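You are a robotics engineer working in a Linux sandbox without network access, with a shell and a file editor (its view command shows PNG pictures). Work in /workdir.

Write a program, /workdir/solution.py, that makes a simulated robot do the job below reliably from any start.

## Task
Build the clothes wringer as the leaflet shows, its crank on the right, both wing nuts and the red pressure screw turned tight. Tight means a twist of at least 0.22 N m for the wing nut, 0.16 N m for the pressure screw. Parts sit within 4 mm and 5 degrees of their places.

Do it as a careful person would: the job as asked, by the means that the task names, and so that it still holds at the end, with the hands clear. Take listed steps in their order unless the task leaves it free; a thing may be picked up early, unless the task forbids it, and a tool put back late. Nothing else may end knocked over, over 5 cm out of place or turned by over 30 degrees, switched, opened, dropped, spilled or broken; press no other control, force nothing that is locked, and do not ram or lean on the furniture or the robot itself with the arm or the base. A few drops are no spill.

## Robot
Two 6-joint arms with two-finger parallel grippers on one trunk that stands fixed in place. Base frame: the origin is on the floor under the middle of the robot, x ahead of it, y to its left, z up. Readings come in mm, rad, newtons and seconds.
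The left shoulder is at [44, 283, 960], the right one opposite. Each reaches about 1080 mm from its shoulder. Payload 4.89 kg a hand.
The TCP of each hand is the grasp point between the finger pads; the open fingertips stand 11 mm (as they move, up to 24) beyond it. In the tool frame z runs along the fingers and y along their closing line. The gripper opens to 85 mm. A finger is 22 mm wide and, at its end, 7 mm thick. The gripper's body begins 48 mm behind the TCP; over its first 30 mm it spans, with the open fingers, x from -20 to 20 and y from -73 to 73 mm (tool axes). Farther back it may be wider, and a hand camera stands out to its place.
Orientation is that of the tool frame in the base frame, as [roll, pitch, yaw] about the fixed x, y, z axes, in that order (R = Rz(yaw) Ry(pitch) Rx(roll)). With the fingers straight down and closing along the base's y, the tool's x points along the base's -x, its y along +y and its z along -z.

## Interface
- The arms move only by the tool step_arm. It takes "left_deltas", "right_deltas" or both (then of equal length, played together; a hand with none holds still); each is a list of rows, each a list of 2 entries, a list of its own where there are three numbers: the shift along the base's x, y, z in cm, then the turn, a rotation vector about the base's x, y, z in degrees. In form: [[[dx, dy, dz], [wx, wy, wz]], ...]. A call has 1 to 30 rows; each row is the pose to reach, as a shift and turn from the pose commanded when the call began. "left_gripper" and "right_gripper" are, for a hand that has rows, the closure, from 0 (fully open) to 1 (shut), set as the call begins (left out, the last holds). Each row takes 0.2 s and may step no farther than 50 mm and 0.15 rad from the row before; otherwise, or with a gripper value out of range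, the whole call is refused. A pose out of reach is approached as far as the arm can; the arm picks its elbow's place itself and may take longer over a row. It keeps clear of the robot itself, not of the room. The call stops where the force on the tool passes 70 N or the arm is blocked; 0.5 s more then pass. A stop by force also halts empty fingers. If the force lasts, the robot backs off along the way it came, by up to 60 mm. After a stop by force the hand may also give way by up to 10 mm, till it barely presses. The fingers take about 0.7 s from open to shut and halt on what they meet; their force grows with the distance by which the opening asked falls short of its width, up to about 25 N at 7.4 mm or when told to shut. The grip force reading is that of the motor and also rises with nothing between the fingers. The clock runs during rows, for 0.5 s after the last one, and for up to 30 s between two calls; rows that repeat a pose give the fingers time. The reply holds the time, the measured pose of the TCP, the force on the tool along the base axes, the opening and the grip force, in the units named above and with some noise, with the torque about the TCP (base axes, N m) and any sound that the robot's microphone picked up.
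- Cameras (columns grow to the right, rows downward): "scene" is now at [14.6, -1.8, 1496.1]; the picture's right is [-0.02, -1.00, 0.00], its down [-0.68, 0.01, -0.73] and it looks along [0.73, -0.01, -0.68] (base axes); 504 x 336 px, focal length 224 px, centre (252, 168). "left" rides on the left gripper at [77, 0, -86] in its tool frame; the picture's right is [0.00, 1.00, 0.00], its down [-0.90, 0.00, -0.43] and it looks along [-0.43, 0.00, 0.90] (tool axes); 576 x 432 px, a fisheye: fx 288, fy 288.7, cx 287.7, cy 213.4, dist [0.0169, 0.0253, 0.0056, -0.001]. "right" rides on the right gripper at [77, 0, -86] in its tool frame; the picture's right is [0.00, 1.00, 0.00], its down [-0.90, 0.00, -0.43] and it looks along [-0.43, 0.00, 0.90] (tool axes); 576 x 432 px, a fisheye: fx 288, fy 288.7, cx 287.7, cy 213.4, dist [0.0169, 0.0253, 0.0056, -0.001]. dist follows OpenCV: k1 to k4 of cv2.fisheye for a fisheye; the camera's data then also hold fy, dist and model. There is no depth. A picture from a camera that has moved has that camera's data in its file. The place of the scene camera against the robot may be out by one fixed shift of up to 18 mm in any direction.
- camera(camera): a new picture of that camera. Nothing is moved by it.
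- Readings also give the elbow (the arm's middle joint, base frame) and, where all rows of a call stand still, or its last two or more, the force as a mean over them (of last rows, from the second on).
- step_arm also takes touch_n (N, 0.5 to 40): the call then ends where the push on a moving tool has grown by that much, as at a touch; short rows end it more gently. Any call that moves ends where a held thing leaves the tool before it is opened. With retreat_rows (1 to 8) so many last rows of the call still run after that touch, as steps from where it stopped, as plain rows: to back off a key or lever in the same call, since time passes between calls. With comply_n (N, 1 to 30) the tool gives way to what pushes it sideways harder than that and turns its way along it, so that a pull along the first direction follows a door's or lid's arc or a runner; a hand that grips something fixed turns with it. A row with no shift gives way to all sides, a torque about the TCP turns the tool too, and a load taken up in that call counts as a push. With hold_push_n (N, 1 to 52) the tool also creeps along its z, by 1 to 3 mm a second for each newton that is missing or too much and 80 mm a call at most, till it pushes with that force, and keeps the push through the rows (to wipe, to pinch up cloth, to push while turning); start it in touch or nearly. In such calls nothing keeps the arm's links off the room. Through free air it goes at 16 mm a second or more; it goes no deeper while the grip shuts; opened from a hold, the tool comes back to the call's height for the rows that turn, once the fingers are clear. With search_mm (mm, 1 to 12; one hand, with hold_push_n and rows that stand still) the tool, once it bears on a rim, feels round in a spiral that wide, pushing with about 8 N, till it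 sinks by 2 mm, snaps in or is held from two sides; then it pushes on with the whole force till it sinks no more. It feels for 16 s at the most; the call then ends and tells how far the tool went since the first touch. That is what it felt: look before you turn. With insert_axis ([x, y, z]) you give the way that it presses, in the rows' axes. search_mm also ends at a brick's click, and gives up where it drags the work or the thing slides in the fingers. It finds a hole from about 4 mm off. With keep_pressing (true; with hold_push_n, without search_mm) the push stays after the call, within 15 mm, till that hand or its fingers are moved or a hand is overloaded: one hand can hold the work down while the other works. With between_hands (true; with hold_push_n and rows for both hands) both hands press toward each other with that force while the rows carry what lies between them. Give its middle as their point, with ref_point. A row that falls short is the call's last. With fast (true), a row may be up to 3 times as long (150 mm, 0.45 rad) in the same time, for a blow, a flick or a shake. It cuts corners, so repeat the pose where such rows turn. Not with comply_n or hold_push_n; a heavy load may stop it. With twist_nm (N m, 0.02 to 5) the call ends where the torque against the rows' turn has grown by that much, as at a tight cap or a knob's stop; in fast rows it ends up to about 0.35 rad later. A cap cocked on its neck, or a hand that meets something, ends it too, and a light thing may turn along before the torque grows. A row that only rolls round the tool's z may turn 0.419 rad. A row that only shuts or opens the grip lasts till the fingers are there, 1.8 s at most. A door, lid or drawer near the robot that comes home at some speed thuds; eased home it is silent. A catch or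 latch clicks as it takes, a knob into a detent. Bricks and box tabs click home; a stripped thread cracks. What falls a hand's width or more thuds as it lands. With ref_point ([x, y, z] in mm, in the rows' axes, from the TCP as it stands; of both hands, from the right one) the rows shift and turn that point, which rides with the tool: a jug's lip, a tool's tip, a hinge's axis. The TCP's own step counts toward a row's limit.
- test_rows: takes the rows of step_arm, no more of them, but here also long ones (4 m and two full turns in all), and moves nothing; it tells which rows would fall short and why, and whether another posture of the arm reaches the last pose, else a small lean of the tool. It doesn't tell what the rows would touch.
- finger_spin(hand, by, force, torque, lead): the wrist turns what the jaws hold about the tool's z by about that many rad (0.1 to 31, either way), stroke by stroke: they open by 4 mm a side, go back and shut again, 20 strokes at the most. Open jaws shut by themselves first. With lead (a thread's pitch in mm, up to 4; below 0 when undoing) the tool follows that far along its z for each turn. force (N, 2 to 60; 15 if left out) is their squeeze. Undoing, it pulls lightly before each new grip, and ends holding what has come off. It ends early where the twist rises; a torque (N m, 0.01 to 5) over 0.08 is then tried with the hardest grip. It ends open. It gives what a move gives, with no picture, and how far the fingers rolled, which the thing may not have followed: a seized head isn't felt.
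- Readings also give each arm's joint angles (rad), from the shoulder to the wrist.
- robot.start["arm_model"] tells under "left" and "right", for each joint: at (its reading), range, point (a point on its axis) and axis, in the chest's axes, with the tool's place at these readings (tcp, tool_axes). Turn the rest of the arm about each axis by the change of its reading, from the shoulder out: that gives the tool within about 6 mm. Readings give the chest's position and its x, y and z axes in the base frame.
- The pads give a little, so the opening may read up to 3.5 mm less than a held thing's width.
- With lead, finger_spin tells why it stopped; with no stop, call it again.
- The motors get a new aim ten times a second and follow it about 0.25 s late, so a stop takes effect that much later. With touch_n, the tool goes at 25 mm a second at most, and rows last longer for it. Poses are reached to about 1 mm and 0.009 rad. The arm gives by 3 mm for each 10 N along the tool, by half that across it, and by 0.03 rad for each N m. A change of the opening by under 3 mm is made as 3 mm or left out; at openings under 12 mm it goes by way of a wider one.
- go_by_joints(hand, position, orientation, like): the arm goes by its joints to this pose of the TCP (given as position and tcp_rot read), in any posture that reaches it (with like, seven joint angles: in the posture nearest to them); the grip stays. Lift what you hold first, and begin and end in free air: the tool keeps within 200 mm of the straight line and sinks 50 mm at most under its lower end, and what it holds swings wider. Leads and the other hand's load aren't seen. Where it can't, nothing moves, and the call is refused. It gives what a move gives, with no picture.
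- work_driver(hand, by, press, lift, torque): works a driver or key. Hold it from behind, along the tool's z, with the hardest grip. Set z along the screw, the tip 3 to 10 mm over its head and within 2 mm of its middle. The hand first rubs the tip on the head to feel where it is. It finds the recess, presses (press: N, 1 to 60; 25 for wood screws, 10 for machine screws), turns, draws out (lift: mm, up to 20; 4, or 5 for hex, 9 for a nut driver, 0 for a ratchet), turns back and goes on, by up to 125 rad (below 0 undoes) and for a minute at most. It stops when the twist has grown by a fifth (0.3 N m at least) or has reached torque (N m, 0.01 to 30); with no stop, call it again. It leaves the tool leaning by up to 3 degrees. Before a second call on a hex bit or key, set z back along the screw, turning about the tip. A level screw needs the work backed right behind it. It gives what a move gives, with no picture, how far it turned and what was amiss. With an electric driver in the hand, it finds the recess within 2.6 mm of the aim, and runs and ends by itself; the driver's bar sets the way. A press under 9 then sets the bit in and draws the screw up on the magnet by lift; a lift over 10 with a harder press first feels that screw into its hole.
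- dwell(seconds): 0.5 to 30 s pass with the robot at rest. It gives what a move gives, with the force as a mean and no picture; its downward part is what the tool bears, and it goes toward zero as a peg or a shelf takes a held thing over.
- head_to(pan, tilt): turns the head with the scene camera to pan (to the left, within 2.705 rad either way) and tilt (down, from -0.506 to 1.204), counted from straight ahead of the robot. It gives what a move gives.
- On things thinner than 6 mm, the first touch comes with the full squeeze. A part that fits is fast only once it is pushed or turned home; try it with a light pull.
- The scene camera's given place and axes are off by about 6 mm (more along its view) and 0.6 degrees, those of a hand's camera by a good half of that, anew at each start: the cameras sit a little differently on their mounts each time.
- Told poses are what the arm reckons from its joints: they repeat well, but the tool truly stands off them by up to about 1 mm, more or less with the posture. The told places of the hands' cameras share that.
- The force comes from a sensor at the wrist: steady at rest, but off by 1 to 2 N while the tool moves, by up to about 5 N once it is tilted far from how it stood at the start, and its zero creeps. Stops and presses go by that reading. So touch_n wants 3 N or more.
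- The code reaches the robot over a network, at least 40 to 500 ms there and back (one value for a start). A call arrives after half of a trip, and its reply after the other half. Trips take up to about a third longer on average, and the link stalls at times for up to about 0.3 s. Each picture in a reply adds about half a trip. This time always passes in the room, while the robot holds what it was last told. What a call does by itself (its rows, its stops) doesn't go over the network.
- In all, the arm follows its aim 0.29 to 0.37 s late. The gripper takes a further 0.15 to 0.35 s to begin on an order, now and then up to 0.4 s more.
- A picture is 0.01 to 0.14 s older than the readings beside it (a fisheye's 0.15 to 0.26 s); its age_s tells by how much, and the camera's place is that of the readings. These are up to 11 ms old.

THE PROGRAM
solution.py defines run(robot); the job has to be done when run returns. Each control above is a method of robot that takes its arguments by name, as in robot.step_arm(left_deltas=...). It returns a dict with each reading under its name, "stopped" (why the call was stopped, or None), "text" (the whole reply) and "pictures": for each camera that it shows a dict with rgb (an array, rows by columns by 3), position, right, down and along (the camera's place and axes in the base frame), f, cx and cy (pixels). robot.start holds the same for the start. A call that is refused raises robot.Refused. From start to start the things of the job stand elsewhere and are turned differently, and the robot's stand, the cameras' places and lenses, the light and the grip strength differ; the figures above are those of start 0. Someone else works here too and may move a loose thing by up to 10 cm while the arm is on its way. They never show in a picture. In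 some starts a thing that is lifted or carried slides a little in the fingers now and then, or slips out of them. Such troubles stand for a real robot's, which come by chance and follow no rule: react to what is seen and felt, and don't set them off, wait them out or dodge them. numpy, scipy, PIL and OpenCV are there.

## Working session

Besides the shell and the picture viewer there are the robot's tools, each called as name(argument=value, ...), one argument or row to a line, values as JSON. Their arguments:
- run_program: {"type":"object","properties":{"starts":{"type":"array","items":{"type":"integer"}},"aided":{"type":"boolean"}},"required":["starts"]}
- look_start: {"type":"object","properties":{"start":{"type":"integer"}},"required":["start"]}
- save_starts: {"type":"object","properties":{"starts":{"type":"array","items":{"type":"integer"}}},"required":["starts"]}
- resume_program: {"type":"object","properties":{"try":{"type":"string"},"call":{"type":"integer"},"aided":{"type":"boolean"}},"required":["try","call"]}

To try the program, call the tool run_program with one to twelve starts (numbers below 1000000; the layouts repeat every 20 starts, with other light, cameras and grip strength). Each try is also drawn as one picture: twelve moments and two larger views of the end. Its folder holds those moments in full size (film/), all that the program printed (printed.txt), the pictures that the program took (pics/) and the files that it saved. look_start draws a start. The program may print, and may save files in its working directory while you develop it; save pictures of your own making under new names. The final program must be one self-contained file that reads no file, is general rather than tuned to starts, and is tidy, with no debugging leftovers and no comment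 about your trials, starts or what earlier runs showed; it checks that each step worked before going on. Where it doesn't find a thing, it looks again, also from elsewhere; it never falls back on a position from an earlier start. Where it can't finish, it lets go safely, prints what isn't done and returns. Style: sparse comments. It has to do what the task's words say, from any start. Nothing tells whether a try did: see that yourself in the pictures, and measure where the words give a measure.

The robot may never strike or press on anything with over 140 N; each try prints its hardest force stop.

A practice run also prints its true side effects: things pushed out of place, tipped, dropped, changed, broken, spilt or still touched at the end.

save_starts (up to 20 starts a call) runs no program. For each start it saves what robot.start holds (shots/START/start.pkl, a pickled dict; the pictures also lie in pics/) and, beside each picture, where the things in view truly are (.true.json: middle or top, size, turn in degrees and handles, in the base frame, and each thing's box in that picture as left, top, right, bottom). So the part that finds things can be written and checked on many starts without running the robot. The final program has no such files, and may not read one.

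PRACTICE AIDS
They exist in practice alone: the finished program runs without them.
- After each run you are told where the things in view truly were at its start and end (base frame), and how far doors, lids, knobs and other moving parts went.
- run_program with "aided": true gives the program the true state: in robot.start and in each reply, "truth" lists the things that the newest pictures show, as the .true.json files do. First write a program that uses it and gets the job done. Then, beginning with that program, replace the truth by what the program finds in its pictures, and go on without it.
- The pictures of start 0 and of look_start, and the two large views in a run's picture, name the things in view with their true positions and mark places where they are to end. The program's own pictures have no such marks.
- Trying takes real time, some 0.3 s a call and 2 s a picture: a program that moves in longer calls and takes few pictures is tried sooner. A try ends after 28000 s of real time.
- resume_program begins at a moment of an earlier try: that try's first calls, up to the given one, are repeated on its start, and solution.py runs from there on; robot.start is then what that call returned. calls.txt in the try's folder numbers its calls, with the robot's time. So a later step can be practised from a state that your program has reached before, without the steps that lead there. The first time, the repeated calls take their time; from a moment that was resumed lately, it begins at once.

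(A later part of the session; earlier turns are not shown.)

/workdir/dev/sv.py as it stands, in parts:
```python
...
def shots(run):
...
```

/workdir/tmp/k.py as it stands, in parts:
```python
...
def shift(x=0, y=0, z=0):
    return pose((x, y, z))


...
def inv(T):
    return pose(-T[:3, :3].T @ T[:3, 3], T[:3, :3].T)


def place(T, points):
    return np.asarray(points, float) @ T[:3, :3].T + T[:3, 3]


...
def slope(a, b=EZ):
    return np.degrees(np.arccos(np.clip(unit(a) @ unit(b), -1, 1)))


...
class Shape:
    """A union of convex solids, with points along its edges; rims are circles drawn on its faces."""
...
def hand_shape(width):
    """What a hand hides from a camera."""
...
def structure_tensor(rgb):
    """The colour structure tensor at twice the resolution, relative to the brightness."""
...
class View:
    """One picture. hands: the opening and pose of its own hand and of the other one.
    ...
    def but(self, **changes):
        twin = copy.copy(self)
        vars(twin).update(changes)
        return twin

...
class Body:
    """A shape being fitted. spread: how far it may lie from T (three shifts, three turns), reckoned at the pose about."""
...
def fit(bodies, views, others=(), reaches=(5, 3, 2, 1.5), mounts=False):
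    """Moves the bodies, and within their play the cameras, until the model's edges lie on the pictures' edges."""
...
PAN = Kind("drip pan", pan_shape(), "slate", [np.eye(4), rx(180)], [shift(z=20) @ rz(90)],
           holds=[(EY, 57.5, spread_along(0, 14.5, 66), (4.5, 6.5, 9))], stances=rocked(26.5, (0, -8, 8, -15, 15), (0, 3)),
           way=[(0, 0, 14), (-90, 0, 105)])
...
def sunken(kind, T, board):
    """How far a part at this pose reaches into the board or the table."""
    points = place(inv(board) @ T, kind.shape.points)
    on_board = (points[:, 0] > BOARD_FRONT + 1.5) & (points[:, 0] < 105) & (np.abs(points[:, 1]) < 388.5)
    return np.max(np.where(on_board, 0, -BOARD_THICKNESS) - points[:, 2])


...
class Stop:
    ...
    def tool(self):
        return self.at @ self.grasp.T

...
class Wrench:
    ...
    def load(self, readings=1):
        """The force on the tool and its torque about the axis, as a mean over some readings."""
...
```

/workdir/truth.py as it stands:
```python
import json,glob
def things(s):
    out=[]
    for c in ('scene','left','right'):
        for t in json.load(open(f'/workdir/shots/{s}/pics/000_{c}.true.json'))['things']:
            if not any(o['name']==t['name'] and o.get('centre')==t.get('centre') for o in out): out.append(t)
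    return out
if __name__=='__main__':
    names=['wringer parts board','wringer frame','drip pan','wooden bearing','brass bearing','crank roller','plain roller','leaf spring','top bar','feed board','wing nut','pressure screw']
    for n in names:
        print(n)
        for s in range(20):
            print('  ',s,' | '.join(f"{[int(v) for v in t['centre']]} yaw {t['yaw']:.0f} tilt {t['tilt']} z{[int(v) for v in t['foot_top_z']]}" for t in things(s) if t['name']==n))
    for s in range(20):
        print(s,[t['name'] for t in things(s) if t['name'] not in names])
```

View /workdir/tmp/a.png

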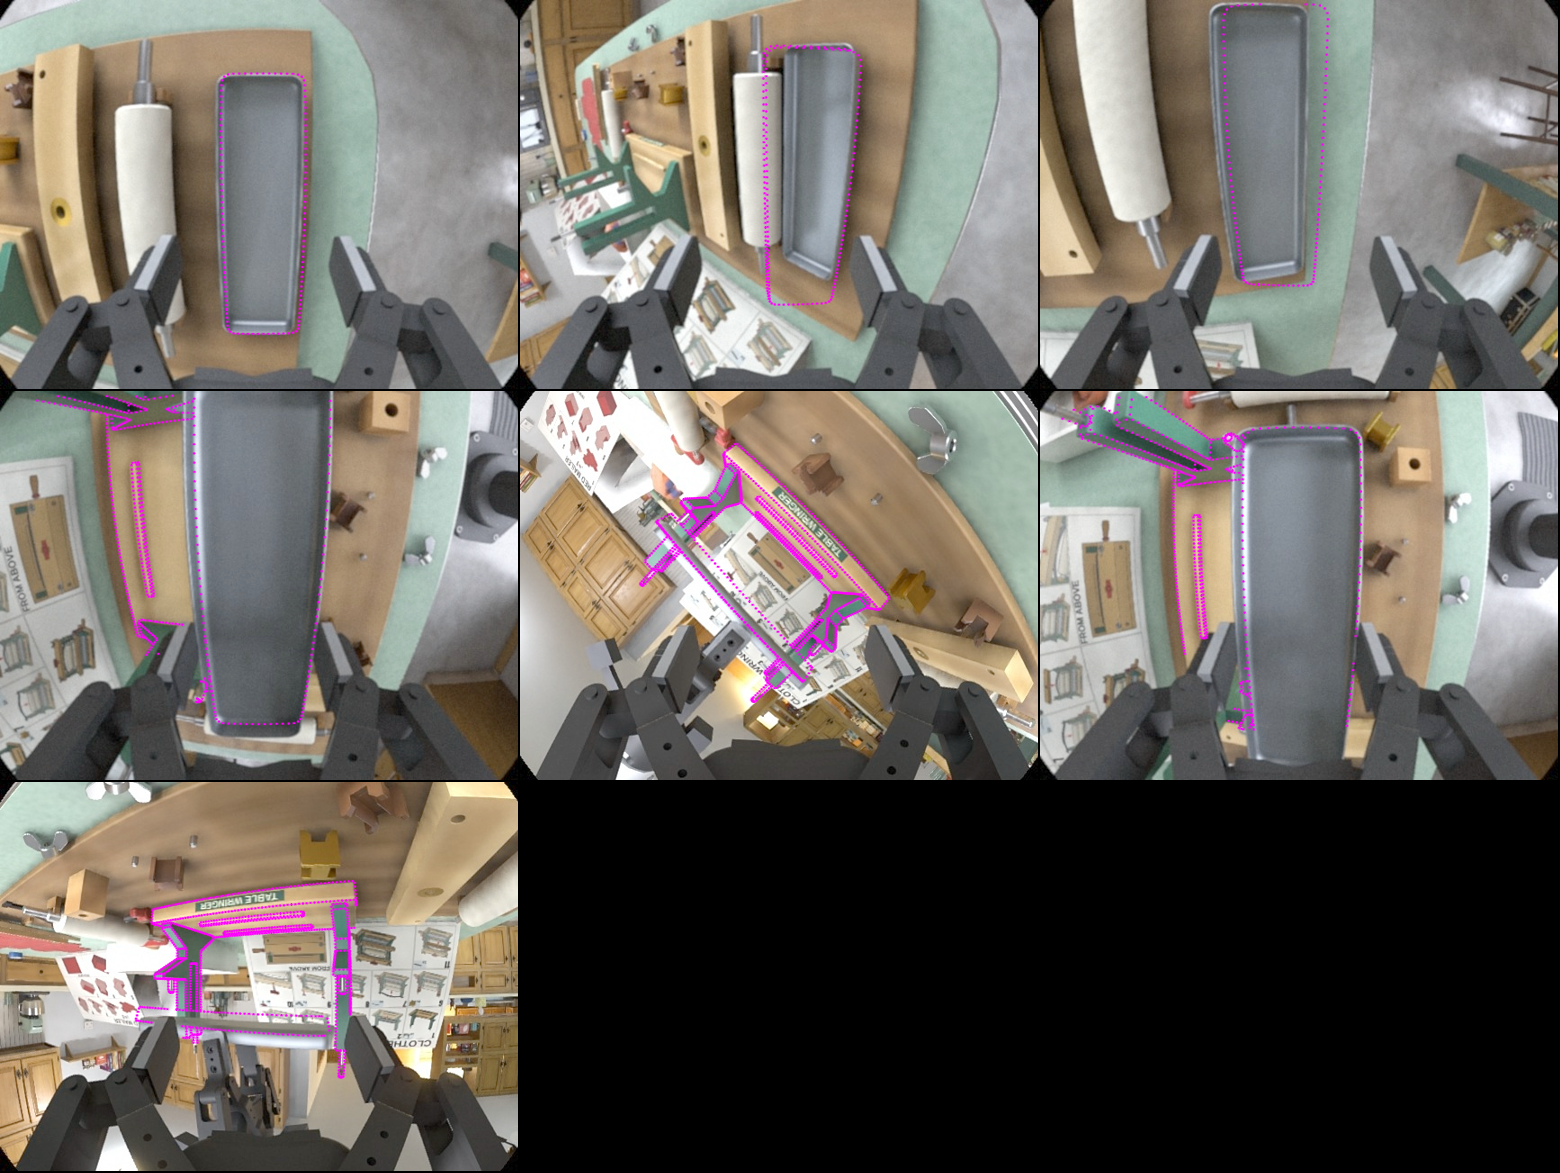

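```bash
cd /workdir && cat src/c_vision.py
```

```text
# ---------------------------------------------------------------- pictures and model fitting

MOUNT_PLAY = (3, 3, 5, 0.006, 0.006, 0.006)


def structure_tensor(rgb):
    """The colour structure tensor at twice the resolution, relative to the brightness."""
    enlarged = lambda plane: cv2.GaussianBlur(cv2.resize(np.float32(plane), None, fx=2, fy=2, interpolation=cv2.INTER_CUBIC), (0, 0), 1.1)
    light, sums = 0.4 * cv2.blur(enlarged(rgb.mean(2)), (9, 9)) + 50, [0, 0, 0]
    for plane in map(enlarged, cv2.split(rgb)):
        gx, gy = (cv2.Sobel(plane, -1, *k, scale=25) / light for k in ((1, 0), (0, 1)))
        sums = [total + product for total, product in zip(sums, (gx * gx, gx * gy, gy * gy))]
    return np.dstack([np.int16(np.clip(total / 3, -3e4, 3e4)) for total in sums])


class View:
    """One picture. hands: the opening and pose of its own hand and of the other one.
    play: how far its camera may stand off its reckoned place, rest (mm, rad)."""

    def __init__(self, picture, name, mount, hands):
        axes = np.c_[picture["right"], picture["down"], picture["along"]]
        self.T = self.rest = pose(picture["position"], Rotation.from_matrix(axes).as_matrix()) @ mount
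        self.name, self.play, (self.width, self.tool) = name, (0.25, 0.0006), hands[0]
        self.blockers = [(hand_shape(round(width)), T) for width, T in hands]
        self.focal = np.array([picture["f"], picture.get("fy", picture["f"])])
        self.centre = np.array([picture["cx"], picture["cy"]]) - 0.5
        self.lens = picture.get("dist")
        self.rgb = np.ascontiguousarray(picture["rgb"], np.uint8)
        self.size, self.colours, self.tensor = np.array(self.rgb.shape[1::-1]), None, structure_tensor(self.rgb)

    def but(self, **changes):
        twin = copy.copy(self)
        vars(twin).update(changes)
        return twin

    @property
    def eye(self):
        return self.T[:3, 3]

    def bent(self, angle):
        k, a2 = self.lens, angle * angle
        return 1 + a2 * (k[0] + a2 * (k[1] + a2 * (k[2] + a2 * k[3])))

    def project(self, points):
        p = (points - self.eye) @ self.T[:3, :3]
        if self.lens is None:
            scale = 1 / np.maximum(p[..., 2], 1)
        else:
            r = np.hypot(p[..., 0], p[..., 1]) + 1e-9
            angle = np.minimum(np.arctan2(r, p[..., 2]), 1.5)
            scale = angle * self.bent(angle) / r
        return p[..., :2] * scale[..., None] * self.focal + self.centre

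    def rays(self, pixels):
        xy = (np.asarray(pixels, float) - self.centre) / self.focal
        z = np.ones(xy.shape[:-1] + (1,))
        if self.lens is not None:
            angle = r = np.linalg.norm(xy, axis=-1, keepdims=True) + 1e-9
            for _ in range(8):
                angle = r / self.bent(angle)
            xy, z = xy * np.sin(angle) / r, np.cos(angle)
        return unit(np.concatenate([xy, z], -1) @ self.T[:3, :3].T)

    def on_level(self, pixels, z):
        rays = self.rays(pixels)
        return self.eye + rays * (z - self.eye[2]) / np.minimum(rays[..., 2:], -1e-3)

    def inside(self, pixels, margin=4):
        framed = np.all((pixels > margin) & (pixels < self.size - 1 - margin), -1)
        return framed & (np.linalg.norm(pixels - self.centre, axis=-1) < 0.56 * self.size[0])

    def open_to(self, points, others=()):
        """Which points are in the picture and not hidden by the hands or by the other bodies."""
        free = self.inside(self.project(points))
        for shape, T in self.blockers + list(others):
            if free.any():
                back = inv(T)
                free[free] = ~shape.blocks(place(back, self.eye), place(back, points[free]))
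        return free

    @cached_property
    def flow(self):
        """The blurred direction of the edges, as cosine and sine of the doubled angle."""
        xx, xy, yy = cv2.split(np.float32(cv2.resize(self.tensor, self.size, interpolation=cv2.INTER_AREA)))
        return cv2.GaussianBlur(np.dstack([xx - yy, 2 * xy]) / (xx + yy + 80)[..., None], (0, 0), 1.2)

    @cached_property
    def clear(self):
        """A mask, at a quarter of the resolution, of the pixels that no hand covers."""
        rows, columns = np.mgrid[2:self.size[1]:4, 2:self.size[0]:4]
        free = self.open_to(self.eye + 330 * self.rays(np.c_[columns.ravel(), rows.ravel()]))
        return cv2.erode(np.float32(free).reshape(rows.shape), None)

    def tints(self, board):
        """Red against green, green against blue and brightness, all relative to the parts board."""
        logs = np.log(cv2.GaussianBlur(np.float32(self.rgb), (0, 0), 0.8) + 6)
        spots = place(board, box(np.linspace(-215, 95, 24), np.linspace(-380, 380, 50), [0]))
        pixels = self.project(spots[self.open_to(spots, [(FRAME, board)])])
        if len(pixels) < 20:
            return None
        tints = logs @ np.float32([[1, 0, 0.33], [-1, 1, 0.33], [0, -1, 0.33]])
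        return tints - np.median(sample(tints, pixels), 0)

    def edge_strength(self, pixels, normals):
        xx, xy, yy = np.moveaxis(sample(self.tensor, 2 * pixels + 0.5), -1, 0)
        across = xx * normals[..., 0] ** 2 + 2 * xy * normals[..., 0] * normals[..., 1] + yy * normals[..., 1] ** 2
        return np.sqrt(np.maximum(across - 1.5 * (xx + yy - across), 0))

    def edges_of(self, shape, T, others=()):
        """The visible edge points of a body: their index, place, pixel and normal in the picture."""
        index = shape.seen_edges(place(inv(T), self.eye))
        points = place(T, shape.points[index])
        free = self.open_to(points, others)
        index, points = index[free], points[free]
        pixels = self.project(points)
        run = self.project(points + 0.5 * shape.tangents[index] @ T[:3, :3].T) - pixels
        length = np.linalg.norm(run, axis=1)
        keep = length > 0.3 * 0.5 * self.focal[0] / np.linalg.norm(points - self.eye, axis=1)
        normals = run[keep, ::-1] * (1, -1) / length[keep, None]
        return index[keep], points[keep], pixels[keep], normals


def sample(image, pixels):
    flat = pixels.reshape(-1, 2).astype(np.float32)
    padded = np.pad(flat, ((0, -len(flat) % 256 + 256), (0, 0))).reshape(-1, 256, 2)
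    values = cv2.remap(image, padded, None, cv2.INTER_LINEAR, borderMode=cv2.BORDER_REPLICATE)
    return np.float32(values).reshape(len(padded) * 256, -1)[:len(flat)].reshape(pixels.shape[:-1] + image.shape[2:])


def find_edges(view, pixels, normals, reach):
    """For each point, the offset along its normal to the likeliest edge, and that edge's weight."""
    steps = np.arange(-reach - 0.5, reach + 0.6, 0.5)
    g = view.edge_strength(pixels[:, None] + steps[:, None] * normals[:, None], normals[:, None])
    before, here, after = g[:, :-2], g[:, 1:-1], g[:, 2:]
    merit = (here >= before) * (here > after) * here / (here + 12) * np.exp(-(steps[1:-1] / reach) ** 2)
    best = (np.arange(len(g)), merit.argmax(1))
    a, b, c = before[best], here[best], after[best]
    offsets = steps[1:-1][best[1]] + 0.25 * (a - c) / np.minimum(a - 2 * b + c, -1e-6)
    found = merit[best] > 0
    return np.where(found, offsets, 0), found * b * b / (b * b + 25)


class Body:
    """A shape being fitted. spread: how far it may lie from T (three shifts, three turns), reckoned at the pose about."""

    def __init__(self, shape, T, spread, about=None, views=None, weights=1.0):
        self.shape, self.T, self.prior, self.views, self.shares = shape, T, T, views, shape.shares * weights
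        about = shift(*T[:3, 3]) if about is None else about
        lever = np.eye(6)
        lever[:3, 3:] = np.cross(np.eye(3), about[:3, 3] - T[:3, 3]).T
        self.stiffness = np.kron(np.eye(2), about[:3, :3]).T @ lever / np.array(spread, float)[:, None]
        self.support, self.count, self.doubt = 0.0, 0.0, np.full(6, np.inf)


def fit(bodies, views, others=(), reaches=(5, 3, 2, 1.5), mounts=False):
    """Moves the bodies, and within their play the cameras, until the model's edges lie on the pictures' edges."""
    names = sorted({v.name for v in views}) if mounts else []
    count = 6 * (len(bodies) + len(views) + len(names))
    block = lambda k: slice(6 * k, 6 * k + 6)
    lead, x = 6 * len(bodies), np.zeros(count)
    x[lead:lead + 6 * len(views)] = np.ravel([difference(inv(v.rest) @ v.T, np.eye(4)) for v in views])
    stiff = 1 / np.r_[np.repeat([v.play for v in views], 3), MOUNT_PLAY * len(names)]
    for reach in np.repeat(reaches, 2):
        rows, misses, weights, owners = [], [], [], []
        for j, view in enumerate(views):
            shown = [b for b in bodies if b.views is None or view in b.views]
            for body in shown:
                i = bodies.index(body)
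                around = [(b.shape, b.T) for b in shown if b is not body] + list(others)
                index, points, pixels, normals = view.edges_of(body.shape, body.T, around)
                if not len(index):
                    continue
                offsets, weight = find_edges(view, pixels, normals, reach)
                g = np.stack([((view.project(points + 0.1 * e) - pixels) * normals).sum(1) for e in np.eye(3)], 1) / 0.1
                J = np.zeros((len(index), count))
                J[:, block(i)] = np.c_[g, np.cross(points - body.T[:3, 3], g)]
                R = view.T[:3, :3]
                J[:, block(len(bodies) + j)] = -np.c_[g @ R, np.cross(points - view.eye, g) @ R]
                if mounts:
                    J[:, block(len(bodies) + len(views) + names.index(view.name))] = J[:, block(len(bodies) + j)]
                share = body.shares[index]
                rows.append(J)
                misses.append(offsets)
                weights.append(weight * share)
                owners.append(np.c_[np.full(len(index), i), share])
        if not rows:
            break
        J, miss, weight, owner = np.vstack(rows), np.concatenate(misses), np.concatenate(weights), np.vstack(owners)
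        H0, pull = np.zeros((count, count)), np.zeros(count)
        H0[lead:, lead:], pull[lead:] = np.diag(stiff ** 2), -stiff ** 2 * x[lead:]
        for i, body in enumerate(bodies):
            H0[block(i), block(i)] = body.stiffness.T @ body.stiffness
            pull[block(i)] = H0[block(i), block(i)] @ difference(body.prior, body.T)
        d = np.zeros(count)
        for scale in (reach, reach / 2, reach / 3, reach / 3):
            w = weight / (1 + ((miss - J @ d) / scale) ** 2) ** 2
            H = (J.T * w) @ J + H0
            d = np.linalg.solve(H, J.T @ (w * miss) + pull)
        x += d
        doubt = np.sqrt(np.diag(np.linalg.inv(H)))
        for i, body in enumerate(bodies):
            mine = owner[:, 0] == i
            body.T, body.doubt, body.count = nudged(body.T, d[block(i)]), doubt[block(i)], owner[mine, 1].sum()
            body.support = (weight * np.exp(-((miss - J @ d) / 0.9) ** 2))[mine].sum() / max(body.count, 1)
        for j, view in enumerate(views):
            own = x[block(len(bodies) + j)]
            if mounts:
                own = own + x[block(len(bodies) + len(views) + names.index(view.name))]
            view.T = view.rest @ nudged(np.eye(4), own)
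    return {name: nudged(np.eye(4), x[block(len(bodies) + len(views) + k)]) for k, name in enumerate(names)}
```

```bash
cd /workdir && cat src/e_search.py
```

```text
# ---------------------------------------------------------------- finding things

# For each colour, the middle and the spread of its tints.
TINTS = {"board": ((0.01, 0.01, -0.03), (0.035, 0.05, 0.2)), "shade": ((-0.05, -0.05, -0.55), (0.05, 0.08, 0.35)),
         "table": ((-0.39, -0.25, 0.4), (0.035, 0.035, 0.3)), "pale": ((-0.04, 0.04, 0.38), (0.04, 0.06, 0.17)),
         "walnut": ((0.14, -0.02, -0.7), (0.09, 0.12, 0.45)), "brass": ((0.03, 0.7, -0.45), (0.13, 0.28, 0.5)),
         "red": ((0.67, -0.25, -0.25), (0.15, 0.1, 0.4)), "steel": ((-0.22, -0.31, 0.1), (0.055, 0.07, 0.45)),
         "white": ((-0.22, -0.27, 0.68), (0.03, 0.04, 0.15)), "slate": ((-0.29, -0.36, -0.18), (0.04, 0.05, 0.22)),
         "navy": ((-0.31, -0.48, -0.75), (0.07, 0.1, 0.4)), "green": ((-0.68, -0.12, -0.4), (0.13, 0.06, 0.3))}


def colour_map(view, board, colour):
    """For each pixel, the chance in 255 that it shows this colour; None where the view shows too little of the board."""
    if view.colours is None:
        view.colours, tints = {}, view.tints(board)
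        if tints is not None:
            likely = {name: (1 + (((tints - np.float32(middle)) / np.float32(spread)) ** 2).sum(2) / 4) ** -3.5
                      / np.float32(np.prod(spread)) for name, (middle, spread) in TINTS.items()}
            total, greys = sum(likely.values()) + 0.3, likely["white"] + likely["slate"] + likely["navy"]
            view.colours = {name: np.uint8(255 * np.minimum(likely[name] / (total - greys * (name == "steel")), 1)) for name in TINTS}
    return view.colours.get(colour)


def match(kind, T, views, board, others, shifts=np.zeros((1, 3))):
    """How well the part's edges and outline agree with the pictures at T, for each of the shifts."""
    total, weight, back = np.zeros(len(shifts)), 1e-6, inv(T)
    for view in views:
        index, points, pixels, normals = view.edges_of(kind.shape, T, others)
        trust = len(index) / (len(index) + 12)
        some = slice(None, None, len(index) // 90 + 1)
        index, points, pixels, normals = index[some], points[some], pixels[some], normals[some]
        if len(index) < 8:
            continue
        moved = view.project(points + shifts[:, None])
        doubled = np.c_[normals[:, 0] ** 2 - normals[:, 1] ** 2, 2 * normals[:, 0] * normals[:, 1]]
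        score = (sample(view.flow, moved) * doubled).sum(2) @ kind.shape.shares[index] / kind.shape.shares[index].sum()
        if board is not None and colour_map(view, board, kind.colour) is not None:
            aside = np.vstack([-2.5 * normals, 2.5 * normals])
            ends, eye = place(back, view.eye + view.rays(np.tile(pixels, (2, 1)) + aside)), place(back, view.eye)
            outer = ~kind.shape.blocks(eye, ends, True)
            for painted, colour in [(kind.painted, kind.colour), *kind.trim]:
                inner = painted.blocks(eye, ends, True)
                contrast = inner / (inner.sum() + 2) - outer / (outer.sum() + 2)
                score += sample(colour_map(view, board, colour), np.tile(moved, (1, 2, 1)) + aside) @ contrast / 510
        nearness = trust / np.linalg.norm(points.mean(0) - view.eye)
        total, weight = total + nearness * trust * score, weight + nearness
    return total / weight


def leanings(middle, board):
    """Level, and tipped over the edges of the board that are near."""
    x, y, _ = place(inv(board), middle)
    edges = [(x - BOARD_FRONT, -EX), (105 - x, EX), (390 - y, EY), (390 + y, -EY)]
    near = [board[:3, :3] @ out for inward, out in edges if -32 < inward < 8]
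    return [np.eye(4)] + [turn(np.cross(EZ, out), degrees) for out in near for degrees in (12, 25)]


def sunken(kind, T, board):
    """How far a part at this pose reaches into the board or the table."""
    points = place(inv(board) @ T, kind.shape.points)
    on_board = (points[:, 0] > BOARD_FRONT + 1.5) & (points[:, 0] < 105) & (np.abs(points[:, 1]) < 388.5)
    return np.max(np.where(on_board, 0, -BOARD_THICKNESS) - points[:, 2])


def resting(kind, R, middle, board):
    """The pose with this attitude that has its middle over the given point and lies on the board or the table."""
    T = pose(np.zeros(3), R[:3, :3])
    T[:3, 3] = middle - place(T, kind.painted.middle)
    return shift(z=sunken(kind, T, board)) @ T


def refine(kind, T, views, others=(), reaches=(5, 3, 2, 1.5), spread=(6, 6, 6, 0.12, 0.12, 0.2)):
    body = Body(kind.shape, T, spread)
    fit([body], [view.but() for view in views], others, reaches)
    return body


def footprint(shape, T, points):
    """Which of the points lie straight under or over the shape."""
    middle, back = place(T, shape.middle), inv(T)
    under = np.abs(points - middle)[:, :2].max(1) < np.linalg.norm(shape.half)
    under[under] = shape.blocks(place(back, middle + 1e4 * EZ), place(back, points[under]), True)
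    return under


def mosaic(views, board, grid, colours):
    """How much of these colours the pictures show at the points of the grid; near and steep views count most."""
    total, weight = np.zeros(len(grid)), 0.02
    for view in views:
        if colour_map(view, board, colours[0]) is not None:
            sight, pixels = view.eye - grid, view.project(grid)
            w = (300 * sight[:, 2] / (sight * sight).sum(1)) ** 2 * sample(view.clear, pixels / 4 - 0.4) * view.inside(pixels)
            total, weight = total + w * sum(sample(colour_map(view, board, c), pixels) for c in colours) / 255, weight + w
    return np.float32(total / weight)


def headings(kind, rest, step):
    return range(0, 180 if len(kind.twins) > 1 and abs(rest[2, 2]) > 0.99 else 360, step)


def seeds(kind, views, board, known, empty):
    """Yields the likeliest places and headings of a part, from the pictures laid over each other on the table."""
    step = 3
    xs, ys = np.arange(-320, 200, step), np.arange(-620, 620, step)
    grid = place(board, box(xs, ys, [0]))
    taken = np.any([footprint(shape, T, grid) for shape, T in known], 0).reshape(len(xs), -1)
    taken = cv2.dilate(np.float32(taken), np.ones((3, 3)))
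    ground = mosaic(views, board, grid, ["board", "shade", "table", "pale"]).reshape(taken.shape)
    ground = np.maximum(ground, 0.8 * taken)
    reach = int(np.linalg.norm(kind.shape.half) / step) + 6
    cells = np.arange(-reach, reach + 1) * step
    mean = lambda image, kernel: cv2.filter2D(image, -1, kernel / kernel.sum(), borderType=cv2.BORDER_REPLICATE)
    best, labels = np.full(taken.shape, -1.0), np.zeros(taken.shape + (2,))
    for rest, credit in zip(kind.rests[:1 if kind.long and kind is not SPRING else 2], (1, 0.8 if kind.long else 1)):
        lying = rest @ shift(*-kind.painted.middle)
        height = -place(lying, kind.shape.corners)[:, 2].min()
        evidence = mosaic(views, board, grid + height * EZ, [kind.colour]).reshape(taken.shape) * (1 - taken)
        outline = np.float32(footprint(kind.painted, lying, box(cells, cells, [0]))).reshape(len(cells), -1)
        for degrees in headings(kind, rest, 3) if kind is SPRING else range(0, 180, 3 if kind.long else 30):
            inner = cv2.warpAffine(outline, cv2.getRotationMatrix2D((reach, reach), degrees, 1), outline.shape)
            outer = cv2.dilate(inner, np.ones((9, 9))) - cv2.dilate(inner, np.ones((3, 3)))
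            stands_out = mean(evidence, inner) - 0.8 * mean(evidence, outer)
            scores = credit * stands_out * np.abs(mean(ground, outer)) ** (0.5 if kind.long else 2)
            labels[scores > best], best = (height, heading(board) + degrees), np.maximum(scores, best)
    while True:
        i, j = np.unravel_index(best.argmax(), best.shape)
        height, yaw = labels[i, j]
        spot = place(board, (xs[i], ys[j], height))
        if all(np.linalg.norm((spot - other)[:2]) > kind.painted.half[0] / 2 + 8 for other in empty):
            yield best[i, j], spot, yaw
        claim = (4 * kind.painted.half[0] / step, 20) if kind.long else (16, 16)
        cv2.ellipse(best, ((int(j), int(i)), claim, float(heading(board) - yaw + 90)), -1, -1)


def best_views(views, point, others, count):
    views = [view for view in views if view.open_to(point[None] + 12 * EZ, others)[0]]
    return sorted(views, key=lambda view: np.sum((view.eye - point) ** 2) ** 1.5 / max(view.eye[2] - point[2], 1) ** 0.5)[:count]


def polish(kind, T, views, board, others):
    """Fits a part that lies near T; returns how well it then agrees with the pictures, and its pose."""
    body = refine(kind, T, views, others, (6, 3, 2) if kind.long else (3, 2))
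    if kind.long:
        shifts = np.outer(np.arange(-24, 25, 1.5), body.T[:3, 0])
        best = shifts[match(kind, body.T, views, board, others, shifts).argmax()]
        body = refine(kind, shift(*best) @ body.T, views, others, (3, 2))
    solid = [(shape, at) for shape, at in others if shape is not FIXTURES]
    buried = clearance(carried(body.T, kind.shape.spheres * (1, 1, 1, 0)), solid, 0)[0] < -4
    shown, whole = (sum(len(view.edges_of(kind.shape, body.T, hiders)[0]) for view in views) for hiders in (others, ()))
    score = match(kind, body.T, views, board, others)[0] + body.support * body.count / (body.count + 30)
    return score * min(1, 1.5 * shown / max(whole, 1)) - buried, body.T


def usual_attitudes(kind, spot, yaw, board):
    """Pairs of a penalty and an attitude in which the part can lie on level ground, and the shifts to try with them."""
    attitudes, across = [], np.linspace(-7.5, 7.5, 7)
    for k, rest in enumerate(kind.rests):
        if kind.long:
            attitudes += [(0.06 * (k > 0) + abs(roll) / 400, rz(yaw + half) @ rx(roll) @ rest) for half in headings(kind, rest, 180)
                          for roll in ((0,) if kind.painted is RUBBER else (0, -16, 16))]
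        else:
            attitudes += [(0.06 * (k > 0), lean @ rz(degrees) @ rest) for lean in leanings(spot, board)
                          for degrees in headings(kind, rest, 15)]
    return attitudes, box(across, across, (-2, 3, 8) if kind.long else (-6, -2, 2))


def odd_attitudes(kind, spot, yaw, board):
    """The same for a part that has fallen, and may be propped up on something."""
    if kind.long:
        across = np.linspace(-14, 14, 9)
        return ([(0, rz(yaw + half) @ ry(pitch) @ rx(roll)) for half in headings(kind, np.eye(4), 180) for pitch in (-12, -6, 0, 6, 12)
                 for roll in range(0, 360, 360 if kind is ROLLER else 22)], box(across, across, (0, 8, 18, 30)))
    across = np.linspace(-7.5, 7.5, 7)
    return [(0, pose(R=R)) for R in Rotation.random(700, 0).as_matrix()], box(across, across, (-2, 3, 9))


def examine(kind, spot, yaw, views, board, others, thorough=False):
    """Tries the attitudes that a part may have at a spot; returns the best one's score and pose."""
    views, tried = best_views(views, spot, others, 5 if kind.long else 3), []
    attitudes, shifts = (odd_attitudes if thorough else usual_attitudes)(kind, spot, yaw, board)
    for odd, R in attitudes:
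        T = resting(kind, R, spot, board)
        scores = match(kind, T, views, board, others, shifts)
        tried.append((scores.max() - odd, odd, shift(*shifts[scores.argmax()]) @ T))
    tried.sort(key=lambda t: -t[0])
    fitted = [(odd, *polish(kind, T, views, board, others)) for _, odd, T in tried[:(3 if kind.long else 8) * (1 + thorough)]]
    return max(fitted, key=lambda f: f[1] - 2 * f[0])[1:]


def better(first, second, margin=0.06):
    return second if second[0] > first[0] + margin else first


def identify(kinds, views, board, known, wanted=None, empty=()):
    """Finds parts of one colour anywhere on the table, the wanted kind also in odd attitudes and away from
    the empty places; returns a score and a pose for each."""
    count = len(kinds) + (4 if not kinds[0].long else 1 + (wanted in kinds))
    spots = list(itertools.islice(seeds(kinds[0], views, board, known, empty if wanted in kinds else ()), count))
    spots = [s for k, s in enumerate(spots) if k < len(kinds) or s[0] > 0.5 * spots[len(kinds) - 1][0]]
    others = known + [(FIXTURES, board)]
    found = {kind: [examine(kind, spot, yaw, views, board, others) for _, spot, yaw in spots] for kind in set(kinds)}
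    if wanted in kinds and max(score for score, _ in found[wanted]) < 0.9:
        found[wanted] = [better(usual, examine(wanted, spot, yaw, views, board, others, True))
                         for usual, (_, spot, yaw) in zip(found[wanted], spots)]

    def merit(order):
        middles = [place(found[kind][k][1], kind.painted.middle) for kind, k in zip(kinds, order)]
        twice = len(middles) > 1 and np.linalg.norm(middles[0] - middles[1]) < 15
        return sum(found[kind][k][0] + spots[k][0] for kind, k in zip(kinds, order)) - twice

    return [found[kind][k] for kind, k in zip(kinds, max(itertools.permutations(range(len(spots)), len(kinds)), key=merit))]


def find_frame(views):
    """Finds the frame by its two green posts; returns it as a fitted body."""
    step, up = 5, np.outer(np.arange(60, 175, 14), EZ)
    xs, ys = np.arange(500, 1150, step), np.arange(-480, 480, step)
    greens = [cv2.GaussianBlur(np.log((view.rgb[..., 1] + 6.0) / (view.rgb[..., 0] + 6.0)), (0, 0), 1.5) for view in views]
    options = []
    for z in range(720, 790, 10):
        feet = box(xs, ys, [z])
        posts = sum(np.clip(sample(np.float32(green), view.project(feet[:, None] + up)), -0.3, 0.8).mean(1)
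                    for view, green in zip(views, greens))
        posts = cv2.blur(np.float32(posts).reshape(len(xs), -1), (3, 5))
        posts -= cv2.blur(posts, (15, 15))
        for yaw in range(-40, 41, 2):
            i, j = np.round(place(rz(yaw), (0, POST_Y / step, 0))[:2]).astype(int)
            pairs = np.minimum(np.roll(posts, (i, j), (0, 1)), np.roll(posts, (-i, -j), (0, 1)))
            i, j = np.unravel_index(pairs.argmax(), pairs.shape)
            options.append((pairs.max(), shift(xs[i], ys[j], z) @ rz(yaw)))
    options.sort(key=lambda option: -option[0])
    across, bodies = np.linspace(-15, 15, 11), []
    for _, T in options[:6]:
        shifts = box(across, across, (-12, -6, 0, 6, 12))
        T = shift(*shifts[match(STAND, T, views, None, (), shifts).argmax()]) @ T
        bodies.append(Body(FRAME, T, (10, 10, 10, 0.002, 0.002, 0.1)))
        fit(bodies[-1:], [view.but(play=(3, 0.006)) for view in views], reaches=(8, 5, 3, 2))
    return max(bodies, key=lambda body: body.support)


def calibrate(frame, views):
    """Finds the frame's pose and each camera's place on its mount, from pictures of the frame and the pads."""
    body = Body(FRAME, frame, (8, 8, 5, 0.002, 0.002, 0.03), views=views)
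    mounts, across = {view.name: np.eye(4) for view in views}, np.linspace(-16, 16, 17)
    for view in views:
        shifts = box(across, across, [0]) @ view.T[:3, :3].T
        scores = match(STAND, frame, [view], None, (), shifts) - 0.002 * np.linalg.norm(shifts, axis=1)
        view.T = shift(*-shifts[scores.argmax()]) @ view.T
    for play, reaches in (((5, 0.004), (4, 3)), ((1, 0.002), (4, 3)), ((0.4, 0.001), (6, 4, 3)), ((0.4, 0.001), (2, 1.5))):
        pads = []
        for view in views:
            view.play = play
            if play[0] < 1:
                bare = view.but(T=view.rest, blockers=[], play=(1e-3, 1e-6))
                pads.append(Body(pads_shape(view.width), view.tool, [0.15] * 3 + [1e-3] * 3, views=[bare]))
        found = fit([body] + pads, views + [pad.views[0] for pad in pads], reaches=reaches, mounts=True)
        mounts = {name: mounts[name] @ found[name] for name in mounts}
        for view in views:
            view.rest = view.rest @ found[view.name]
    return body, mounts
```

```bash
cd /workdir && export OMP_NUM_THREADS=1; python3 - <<'E'
import truth
for n in (10,4,3): print([t for t in truth.things(n) if t['name'] in('drip pan','wringer frame')])
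E
grep -h "close drip" runs/023_start*/log.txt | cut -d' ' -f6- | tr '\n' '|'; echo; grep -h " close " runs/023_start*/log.txt | awk '{k=$4" "$5; s[k]=s[k]" "$6} END{for(k in s) print k, s[k]}'; sed -n '/^class Shape/,$p' src/a_geom.py
python3 - <<'E'
import sys; sys.path[:0]=['/workdir/dev']
from sv import *
S=shots('023_start50'); ims=[]
for k,j,box_ in ((0,0,(200,40,380,200)),(3,0,(170,0,350,160)),(1,0,(260,190,440,350)),(10,1,(130,200,310,360))):
    v=S[k]['views'][j]; x0,y0,x1,y1=box_; ims.append(cv2.resize(tool.gam(v.rgb[y0:y1,x0:x1,::-1].copy()),None,fx=2.2,fy=2.2,interpolation=cv2.INTER_CUBIC))
cv2.imwrite('/workdir/tmp/a.png',np.hstack(ims))
E
```

```text
[{'name': 'wringer frame', 'centre': [937.0, 105.0, 855.0], 'size': [256.0, 134.0, 212.0], 'yaw': -89.0, 'tilt': 0, 'foot_top_z': [749.0, 961.0], 'box': [211, 124, 260, 167]}, {'name': 'drip pan', 'centre': [847.0, 456.0, 756.0], 'size': [198.0, 58.0, 15.0], 'yaw': 1.0, 'tilt': 0, 'foot_top_z': [749.0, 764.0], 'box': [155, 155, 178, 182]}]
[{'name': 'wringer frame', 'centre': [947.0, -58.0, 855.0], 'size': [256.0, 134.0, 212.0], 'yaw': -90.0, 'tilt': 0, 'foot_top_z': [749.0, 961.0], 'box': [232, 130, 275, 169]}, {'name': 'drip pan', 'centre': [861.0, 294.0, 756.0], 'size': [198.0, 58.0, 15.0], 'yaw': 0.0, 'tilt': 0, 'foot_top_z': [749.0, 764.0], 'box': [185, 161, 201, 186]}]
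[{'name': 'wringer frame', 'centre': [835.0, 40.0, 855.0], 'size': [256.0, 134.0, 212.0], 'yaw': -90.0, 'tilt': 0, 'foot_top_z': [749.0, 961.0], 'box': [207, 156, 259, 200]}, {'name': 'drip pan', 'centre': [783.0, 425.0, 756.0], 'size': [198.0, 58.0, 15.0], 'yaw': -19.0, 'tilt': 0, 'foot_top_z': [749.0, 764.0], 'box': [141, 187, 174, 217]}]
1.49 (0.5 0.7) (-170.8 363.5 -0.9) 0.12|1.51 (0.8 1.6) (-84.0 350.5 -2.0) 0.61|1.28 (1.1 1.0) (-85.2 351.8 -2.6) 1.09|1.47 (0.8 1.4) (-103.7 352.3 -2.7) 0.90|1.34 (2.5 6.0) (-83.8 384.5 -1.1) 0.36|1.44 (1.0 2.2) (-102.5 376.7 -2.7) 0.02|1.47 (0.9 0.4) (-20.4 371.6 -1.4) 0.45|1.28 (2.0 3.2) (-86.2 353.1 -3.8) 1.37|0.91 (51.5 147.6) (-82.7 346.7 51.2) 139.13|0.99 (56.3 173.4) (-41.4 352.1 13.1) 34.26|0.91 (23.7 49.9) (-22.4 362.2 5.3) 15.65|1.20 (15.5 19.5) (-23.5 352.3 -4.0) 3.91|1.23 (11.4 0.9) (-130.2 350.5 -5.6) 0.72|1.16 (5.3 1.9) (-125.3 348.8 -4.5) 1.98|1.34 (1.1 0.9) (-118.7 361.5 -2.1) 0.72|1.36 (1.6 2.0) (-84.3 352.4 -3.7) 0.96|1.36 (2.0 0.4) (0.3 392.0 -3.8) 8.70|
crank roller  1.76 1.63 1.79 1.76 1.71 1.73 1.80 1.66
leaf spring  1.43 1.40 1.47 1.36 1.42 1.41 1.41 1.36
plain roller  1.51 1.55 1.65 1.54 1.48 1.49 1.52 1.54
top bar  1.65 1.54 1.68 1.57 1.65 1.67 1.63 1.54
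wing nut  1.18 1.14 1.11 1.21 0.93 1.11 1.05 1.06 1.07 1.12 1.04 1.08 1.04 0.97 0.73 0.80 0.80 0.84 0.89 0.93 0.96 0.96 1.02 1.12 0.99 1.12 1.03 0.96 1.11 1.14 1.00 1.04 1.17 0.96 1.18
brass bearing  1.11 1.31 1.37 1.05 1.19 1.25 1.40 1.37 1.19 1.34 1.30 1.26 1.31 1.32 1.41 1.34 1.23 1.20
wooden bearing  0.93 1.08 0.97 0.86 0.90 1.24 0.99 1.00 0.80 0.85 0.91 0.92 0.93 1.03 0.99 0.91 1.11 1.01 0.75 0.77 0.83 0.90 0.94
feed board  1.27 1.34 1.40 1.42 1.20
drip pan  1.49 1.51 1.28 1.47 1.34 1.44 1.47 1.28 0.91 0.99 0.91 1.20 1.23 1.16 1.34 1.36 1.36
pressure screw  1.14 1.11 0.96 1.03 1.15 1.21 1.04 1.09
class Shape:
    """A union of convex solids, with points along its edges; rims are circles drawn on its faces."""

    def __init__(self, solids, step, rims=()):
        self.corners = np.vstack(solids)
        self.low, self.high = np.array([s.min(0) for s in solids]), np.array([s.max(0) for s in solids])
        self.middle = (self.low.min(0) + self.high.max(0)) / 2
        self.half = (self.high.max(0) - self.low.min(0)) / 2
        planes, edges = [], []
        for solid in solids:
            hull = ConvexHull(solid)
            planes.append(np.unique(hull.equations.round(5), axis=0))
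            for i, (corners, neighbours) in enumerate(zip(hull.simplices, hull.neighbors)):
                for k, j in enumerate(neighbours):
                    n, m = hull.equations[[i, j], :3]
                    if i < j and n @ m < 0.9995:
                        a, b = solid[np.delete(corners, k)]
                        count = max(1, round(np.linalg.norm(b - a) / step))
                        share = np.linalg.norm(b - a) / step / count
                        edges += [np.r_[a + (b - a) * (s + 0.5) / count, unit(b - a), n, m, share]
                                  for s in range(count)]
        self.planes = np.vstack(planes)
        self.first = np.cumsum([0] + [len(p) for p in planes[:-1]])
        edges = np.array(edges)
        p, n, m = edges[:, :3], edges[:, 6:9], edges[:, 9:12]
        square = lambda a, b: unit(a - b * (a * b).sum(1, keepdims=True))
        seam = ((self.distance(p + 0.3 * square(m, n) - 0.05 * n) < 0)
                & (self.distance(p + 0.3 * square(m, n) + 0.05 * n) > 0))
        seam |= ((self.distance(p + 0.3 * square(n, m) - 0.05 * m) < 0)
                 & (self.distance(p + 0.3 * square(n, m) + 0.05 * m) > 0))
        edges = [edges[~seam & (self.distance(p) > -0.02)]]
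        for x, y, z, radius, up in rims:
            count = max(10, round(2 * np.pi * radius / min(step, 2)))
            for a in np.arange(count) * 2 * np.pi / count:
                out = np.array([np.cos(a), np.sin(a), 0])
                edges.append(np.r_[(x, y, z) + radius * out, np.cross(EZ, out), up * EZ, up * EZ, 1][None])
        edges = np.vstack(edges)
        self.points, self.tangents, self.left, self.right = (edges[:, k:k + 3] for k in (0, 3, 6, 9))
        self.shares = edges[:, 12]
        bend = (self.left * self.right).sum(1)
        self.sharp = (bend < 0.8) | (bend > 0.9999)

    def distance(self, points):
        """A lower bound of the distance to the shape, below zero inside it."""
        d = points @ self.planes[:, :3].T + self.planes[:, 3]
        return np.maximum.reduceat(d, self.first, axis=1).min(1)

    def gap(self, points):
        """As distance, but exact at the corners of boxes."""
        d = np.maximum.reduceat(points @ self.planes[:, :3].T + self.planes[:, 3], self.first, axis=1)
        beyond = np.maximum(np.maximum(self.low - points[:, None], points[:, None] - self.high), 0)
        return np.where(d > 0, np.maximum(d, np.sqrt((beyond * beyond).sum(2))), d).min(1)

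    @cached_property
    def spheres(self):
        step = 4 + self.half.max() / 25
        axes = [np.linspace(-h + step / 3, h - step / 3, int(2 * h / step) + 1) for h in self.half]
        points = self.middle + box(*axes)
        points = points[self.gap(points) < step / 3]
        return np.c_[points, np.full(len(points), step / 2)]

    def blocks(self, eye, points, through=False):
        """Whether the shape lies on the line from the eye to each point (or on its extension)."""
        if len(points) > 2000:
            return np.concatenate([self.blocks(eye, some, through) for some in np.array_split(points, len(points) // 1000)])
        start = self.planes[:, :3] @ eye + self.planes[:, 3] + 0.05
        rate = (points - eye) @ self.planes[:, :3].T
        rate[np.abs(rate) < 1e-9] = 1e-9
        t = -start / rate
        enter = np.maximum.reduceat(np.where(rate < 0, t, 0), self.first, axis=1)
        leave = np.minimum.reduceat(np.where(rate > 0, t, 1e3 if through else 1), self.first, axis=1)
        return (enter < leave).any(1)

    def seen_edges(self, eye):
        sight = eye - self.points
        a, b = (sight * self.left).sum(1) > 0, (sight * self.right).sum(1) > 0
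        index = np.flatnonzero((a != b) | (a & self.sharp))
        return index[~self.blocks(eye, self.points[index])]
```

View /workdir/tmp/a.png

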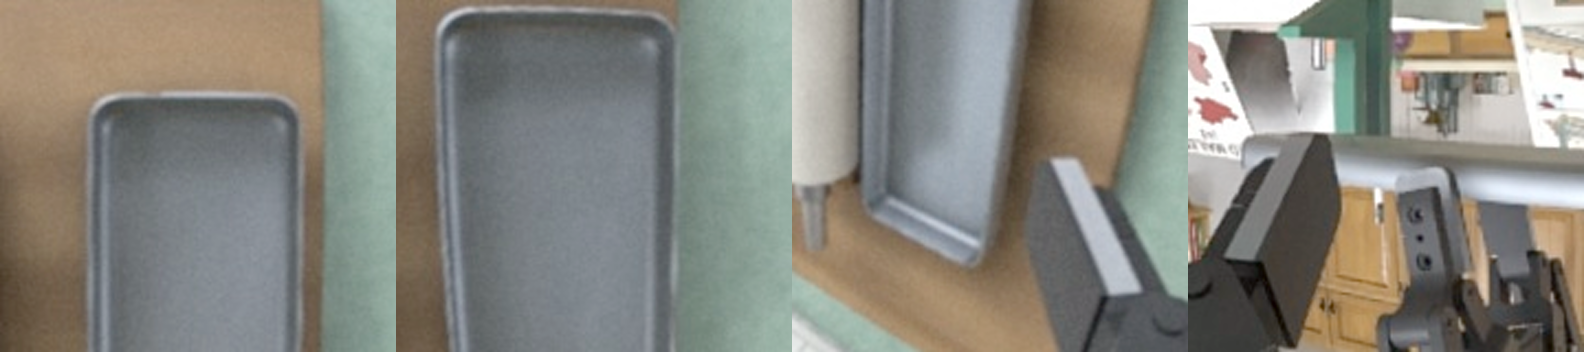

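```bash
cd /workdir && export OMP_NUM_THREADS=1 OPENBLAS_NUM_THREADS=1; cp -r src tmp/src_ctx7; cat > tmp/w4.py <<'E'
import sys,re; sys.path[:0]=['/workdir/dev']
from sv import *
def pan(t,X=99,Y=29,r=6,f=1.2):
    arc = np.radians([0, 30, 60, 90])
    def ring(inset,z):
        q=[(X-r+(r-inset)*np.cos(a),Y-r+(r-inset)*np.sin(a),z) for a in arc]; q=np.array(q)
        return np.vstack([q,(q*(-1,1,1))[::-1],q*(-1,-1,1),(q*(1,-1,1))[::-1]])
    rings=np.stack([ring(0,15),ring(t,15),ring(2.5,0),ring(2.5+t,0)],1)
    return Shape([np.vstack(p) for p in zip(rings,np.roll(rings,1,0))]+[np.vstack([ring(2.5,0),ring(2.5,f)])],4)
shapes={'old':PAN.shape,**{t:pan(t) for t in (1.0,1.5,2.0,2.6)}}
data=[]
for n in (41,42,44,45,46,47,48,50,51,57,59):
    run=f'023_start{n}'; S=pickle.load(open(f'/workdir/runs/{run}/shots.pkl','rb')); St=pickle.load(open(f'/workdir/runs/{run}/states.pkl','rb'))[0]
    ks=[int(l.split('#')[1].split()[0]) for l in open(f'/workdir/runs/{run}/log.txt') if 'pregrasp' in l]
    for k in ks:
        s=S[k]
        if s['bodies'][0][0]!='drip pan' or (n==50 and k in(1,2,3)): continue
        d=s['views'][0]; v=View.__new__(View); vars(v).update(d); v.rgb=cv2.imdecode(d['rgb'],1); v.colours=None; v.tensor=structure_tensor(v.rgb); v.blockers=[(hand_shape(round(v.width)),d['blockers'][0][1])]
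        T=s['bodies'][0][1]; T=shift(z=sunken(PAN,T,St['board']))@T; data.append((n,v,T,St['board']))
if __name__=='__main__':
  for name,sh in shapes.items():
    out=[]
    for n,v,T,board in data:
        b=Body(sh,T,(6,6,6,.12,.12,.2)); fit([b],[v.but()],(),(5,3,2,1.5)); out.append((place(inv(board),b.T[:3,3])[2],b.support,slope(b.T[:3,2])))
    out=np.array(out); print(name,'z',np.round(out[:,0],1).tolist(),'mean %.1f sd %.1f support %.2f tilt %.1f'%(out[:,0].mean(),out[:,0].std(),out[:,1].mean(),np.median(out[:,2])))
E
python3 tmp/w4.py
```

```text
old z [-2.6, 0.0, -0.5, -0.1, 0.9, -3.0, -2.2, 4.2, 1.0, -4.8, -0.9, 0.6, 0.4, -2.9] mean -0.7 sd 2.2 support 0.75 tilt 2.2
1.0 z [-1.5, -1.3, 0.8, -1.0, -0.3, -4.3, -3.6, 2.8, 0.8, -4.1, -1.9, -1.4, -0.5, -2.6] mean -1.3 sd 1.9 support 0.42 tilt 2.4
1.5 z [0.5, -0.6, 1.5, -0.6, -0.2, -0.9, -0.3, 3.9, 0.7, -1.6, -2.8, 0.0, -0.7, -1.5] mean -0.2 sd 1.5 support 0.50 tilt 1.8
2.0 z [-0.7, 1.3, 2.4, 0.4, 1.9, -2.9, 1.0, 3.5, 1.9, -4.9, -2.3, 1.5, 0.8, -1.0] mean 0.2 sd 2.2 support 0.47 tilt 2.5
2.6 z [-4.0, 1.4, 1.2, 0.4, -1.7, -1.1, -3.1, 4.4, 3.1, -1.4, 0.2, 2.6, 2.9, -0.1] mean 0.3 sd 2.4 support 0.41 tilt 3.4
```

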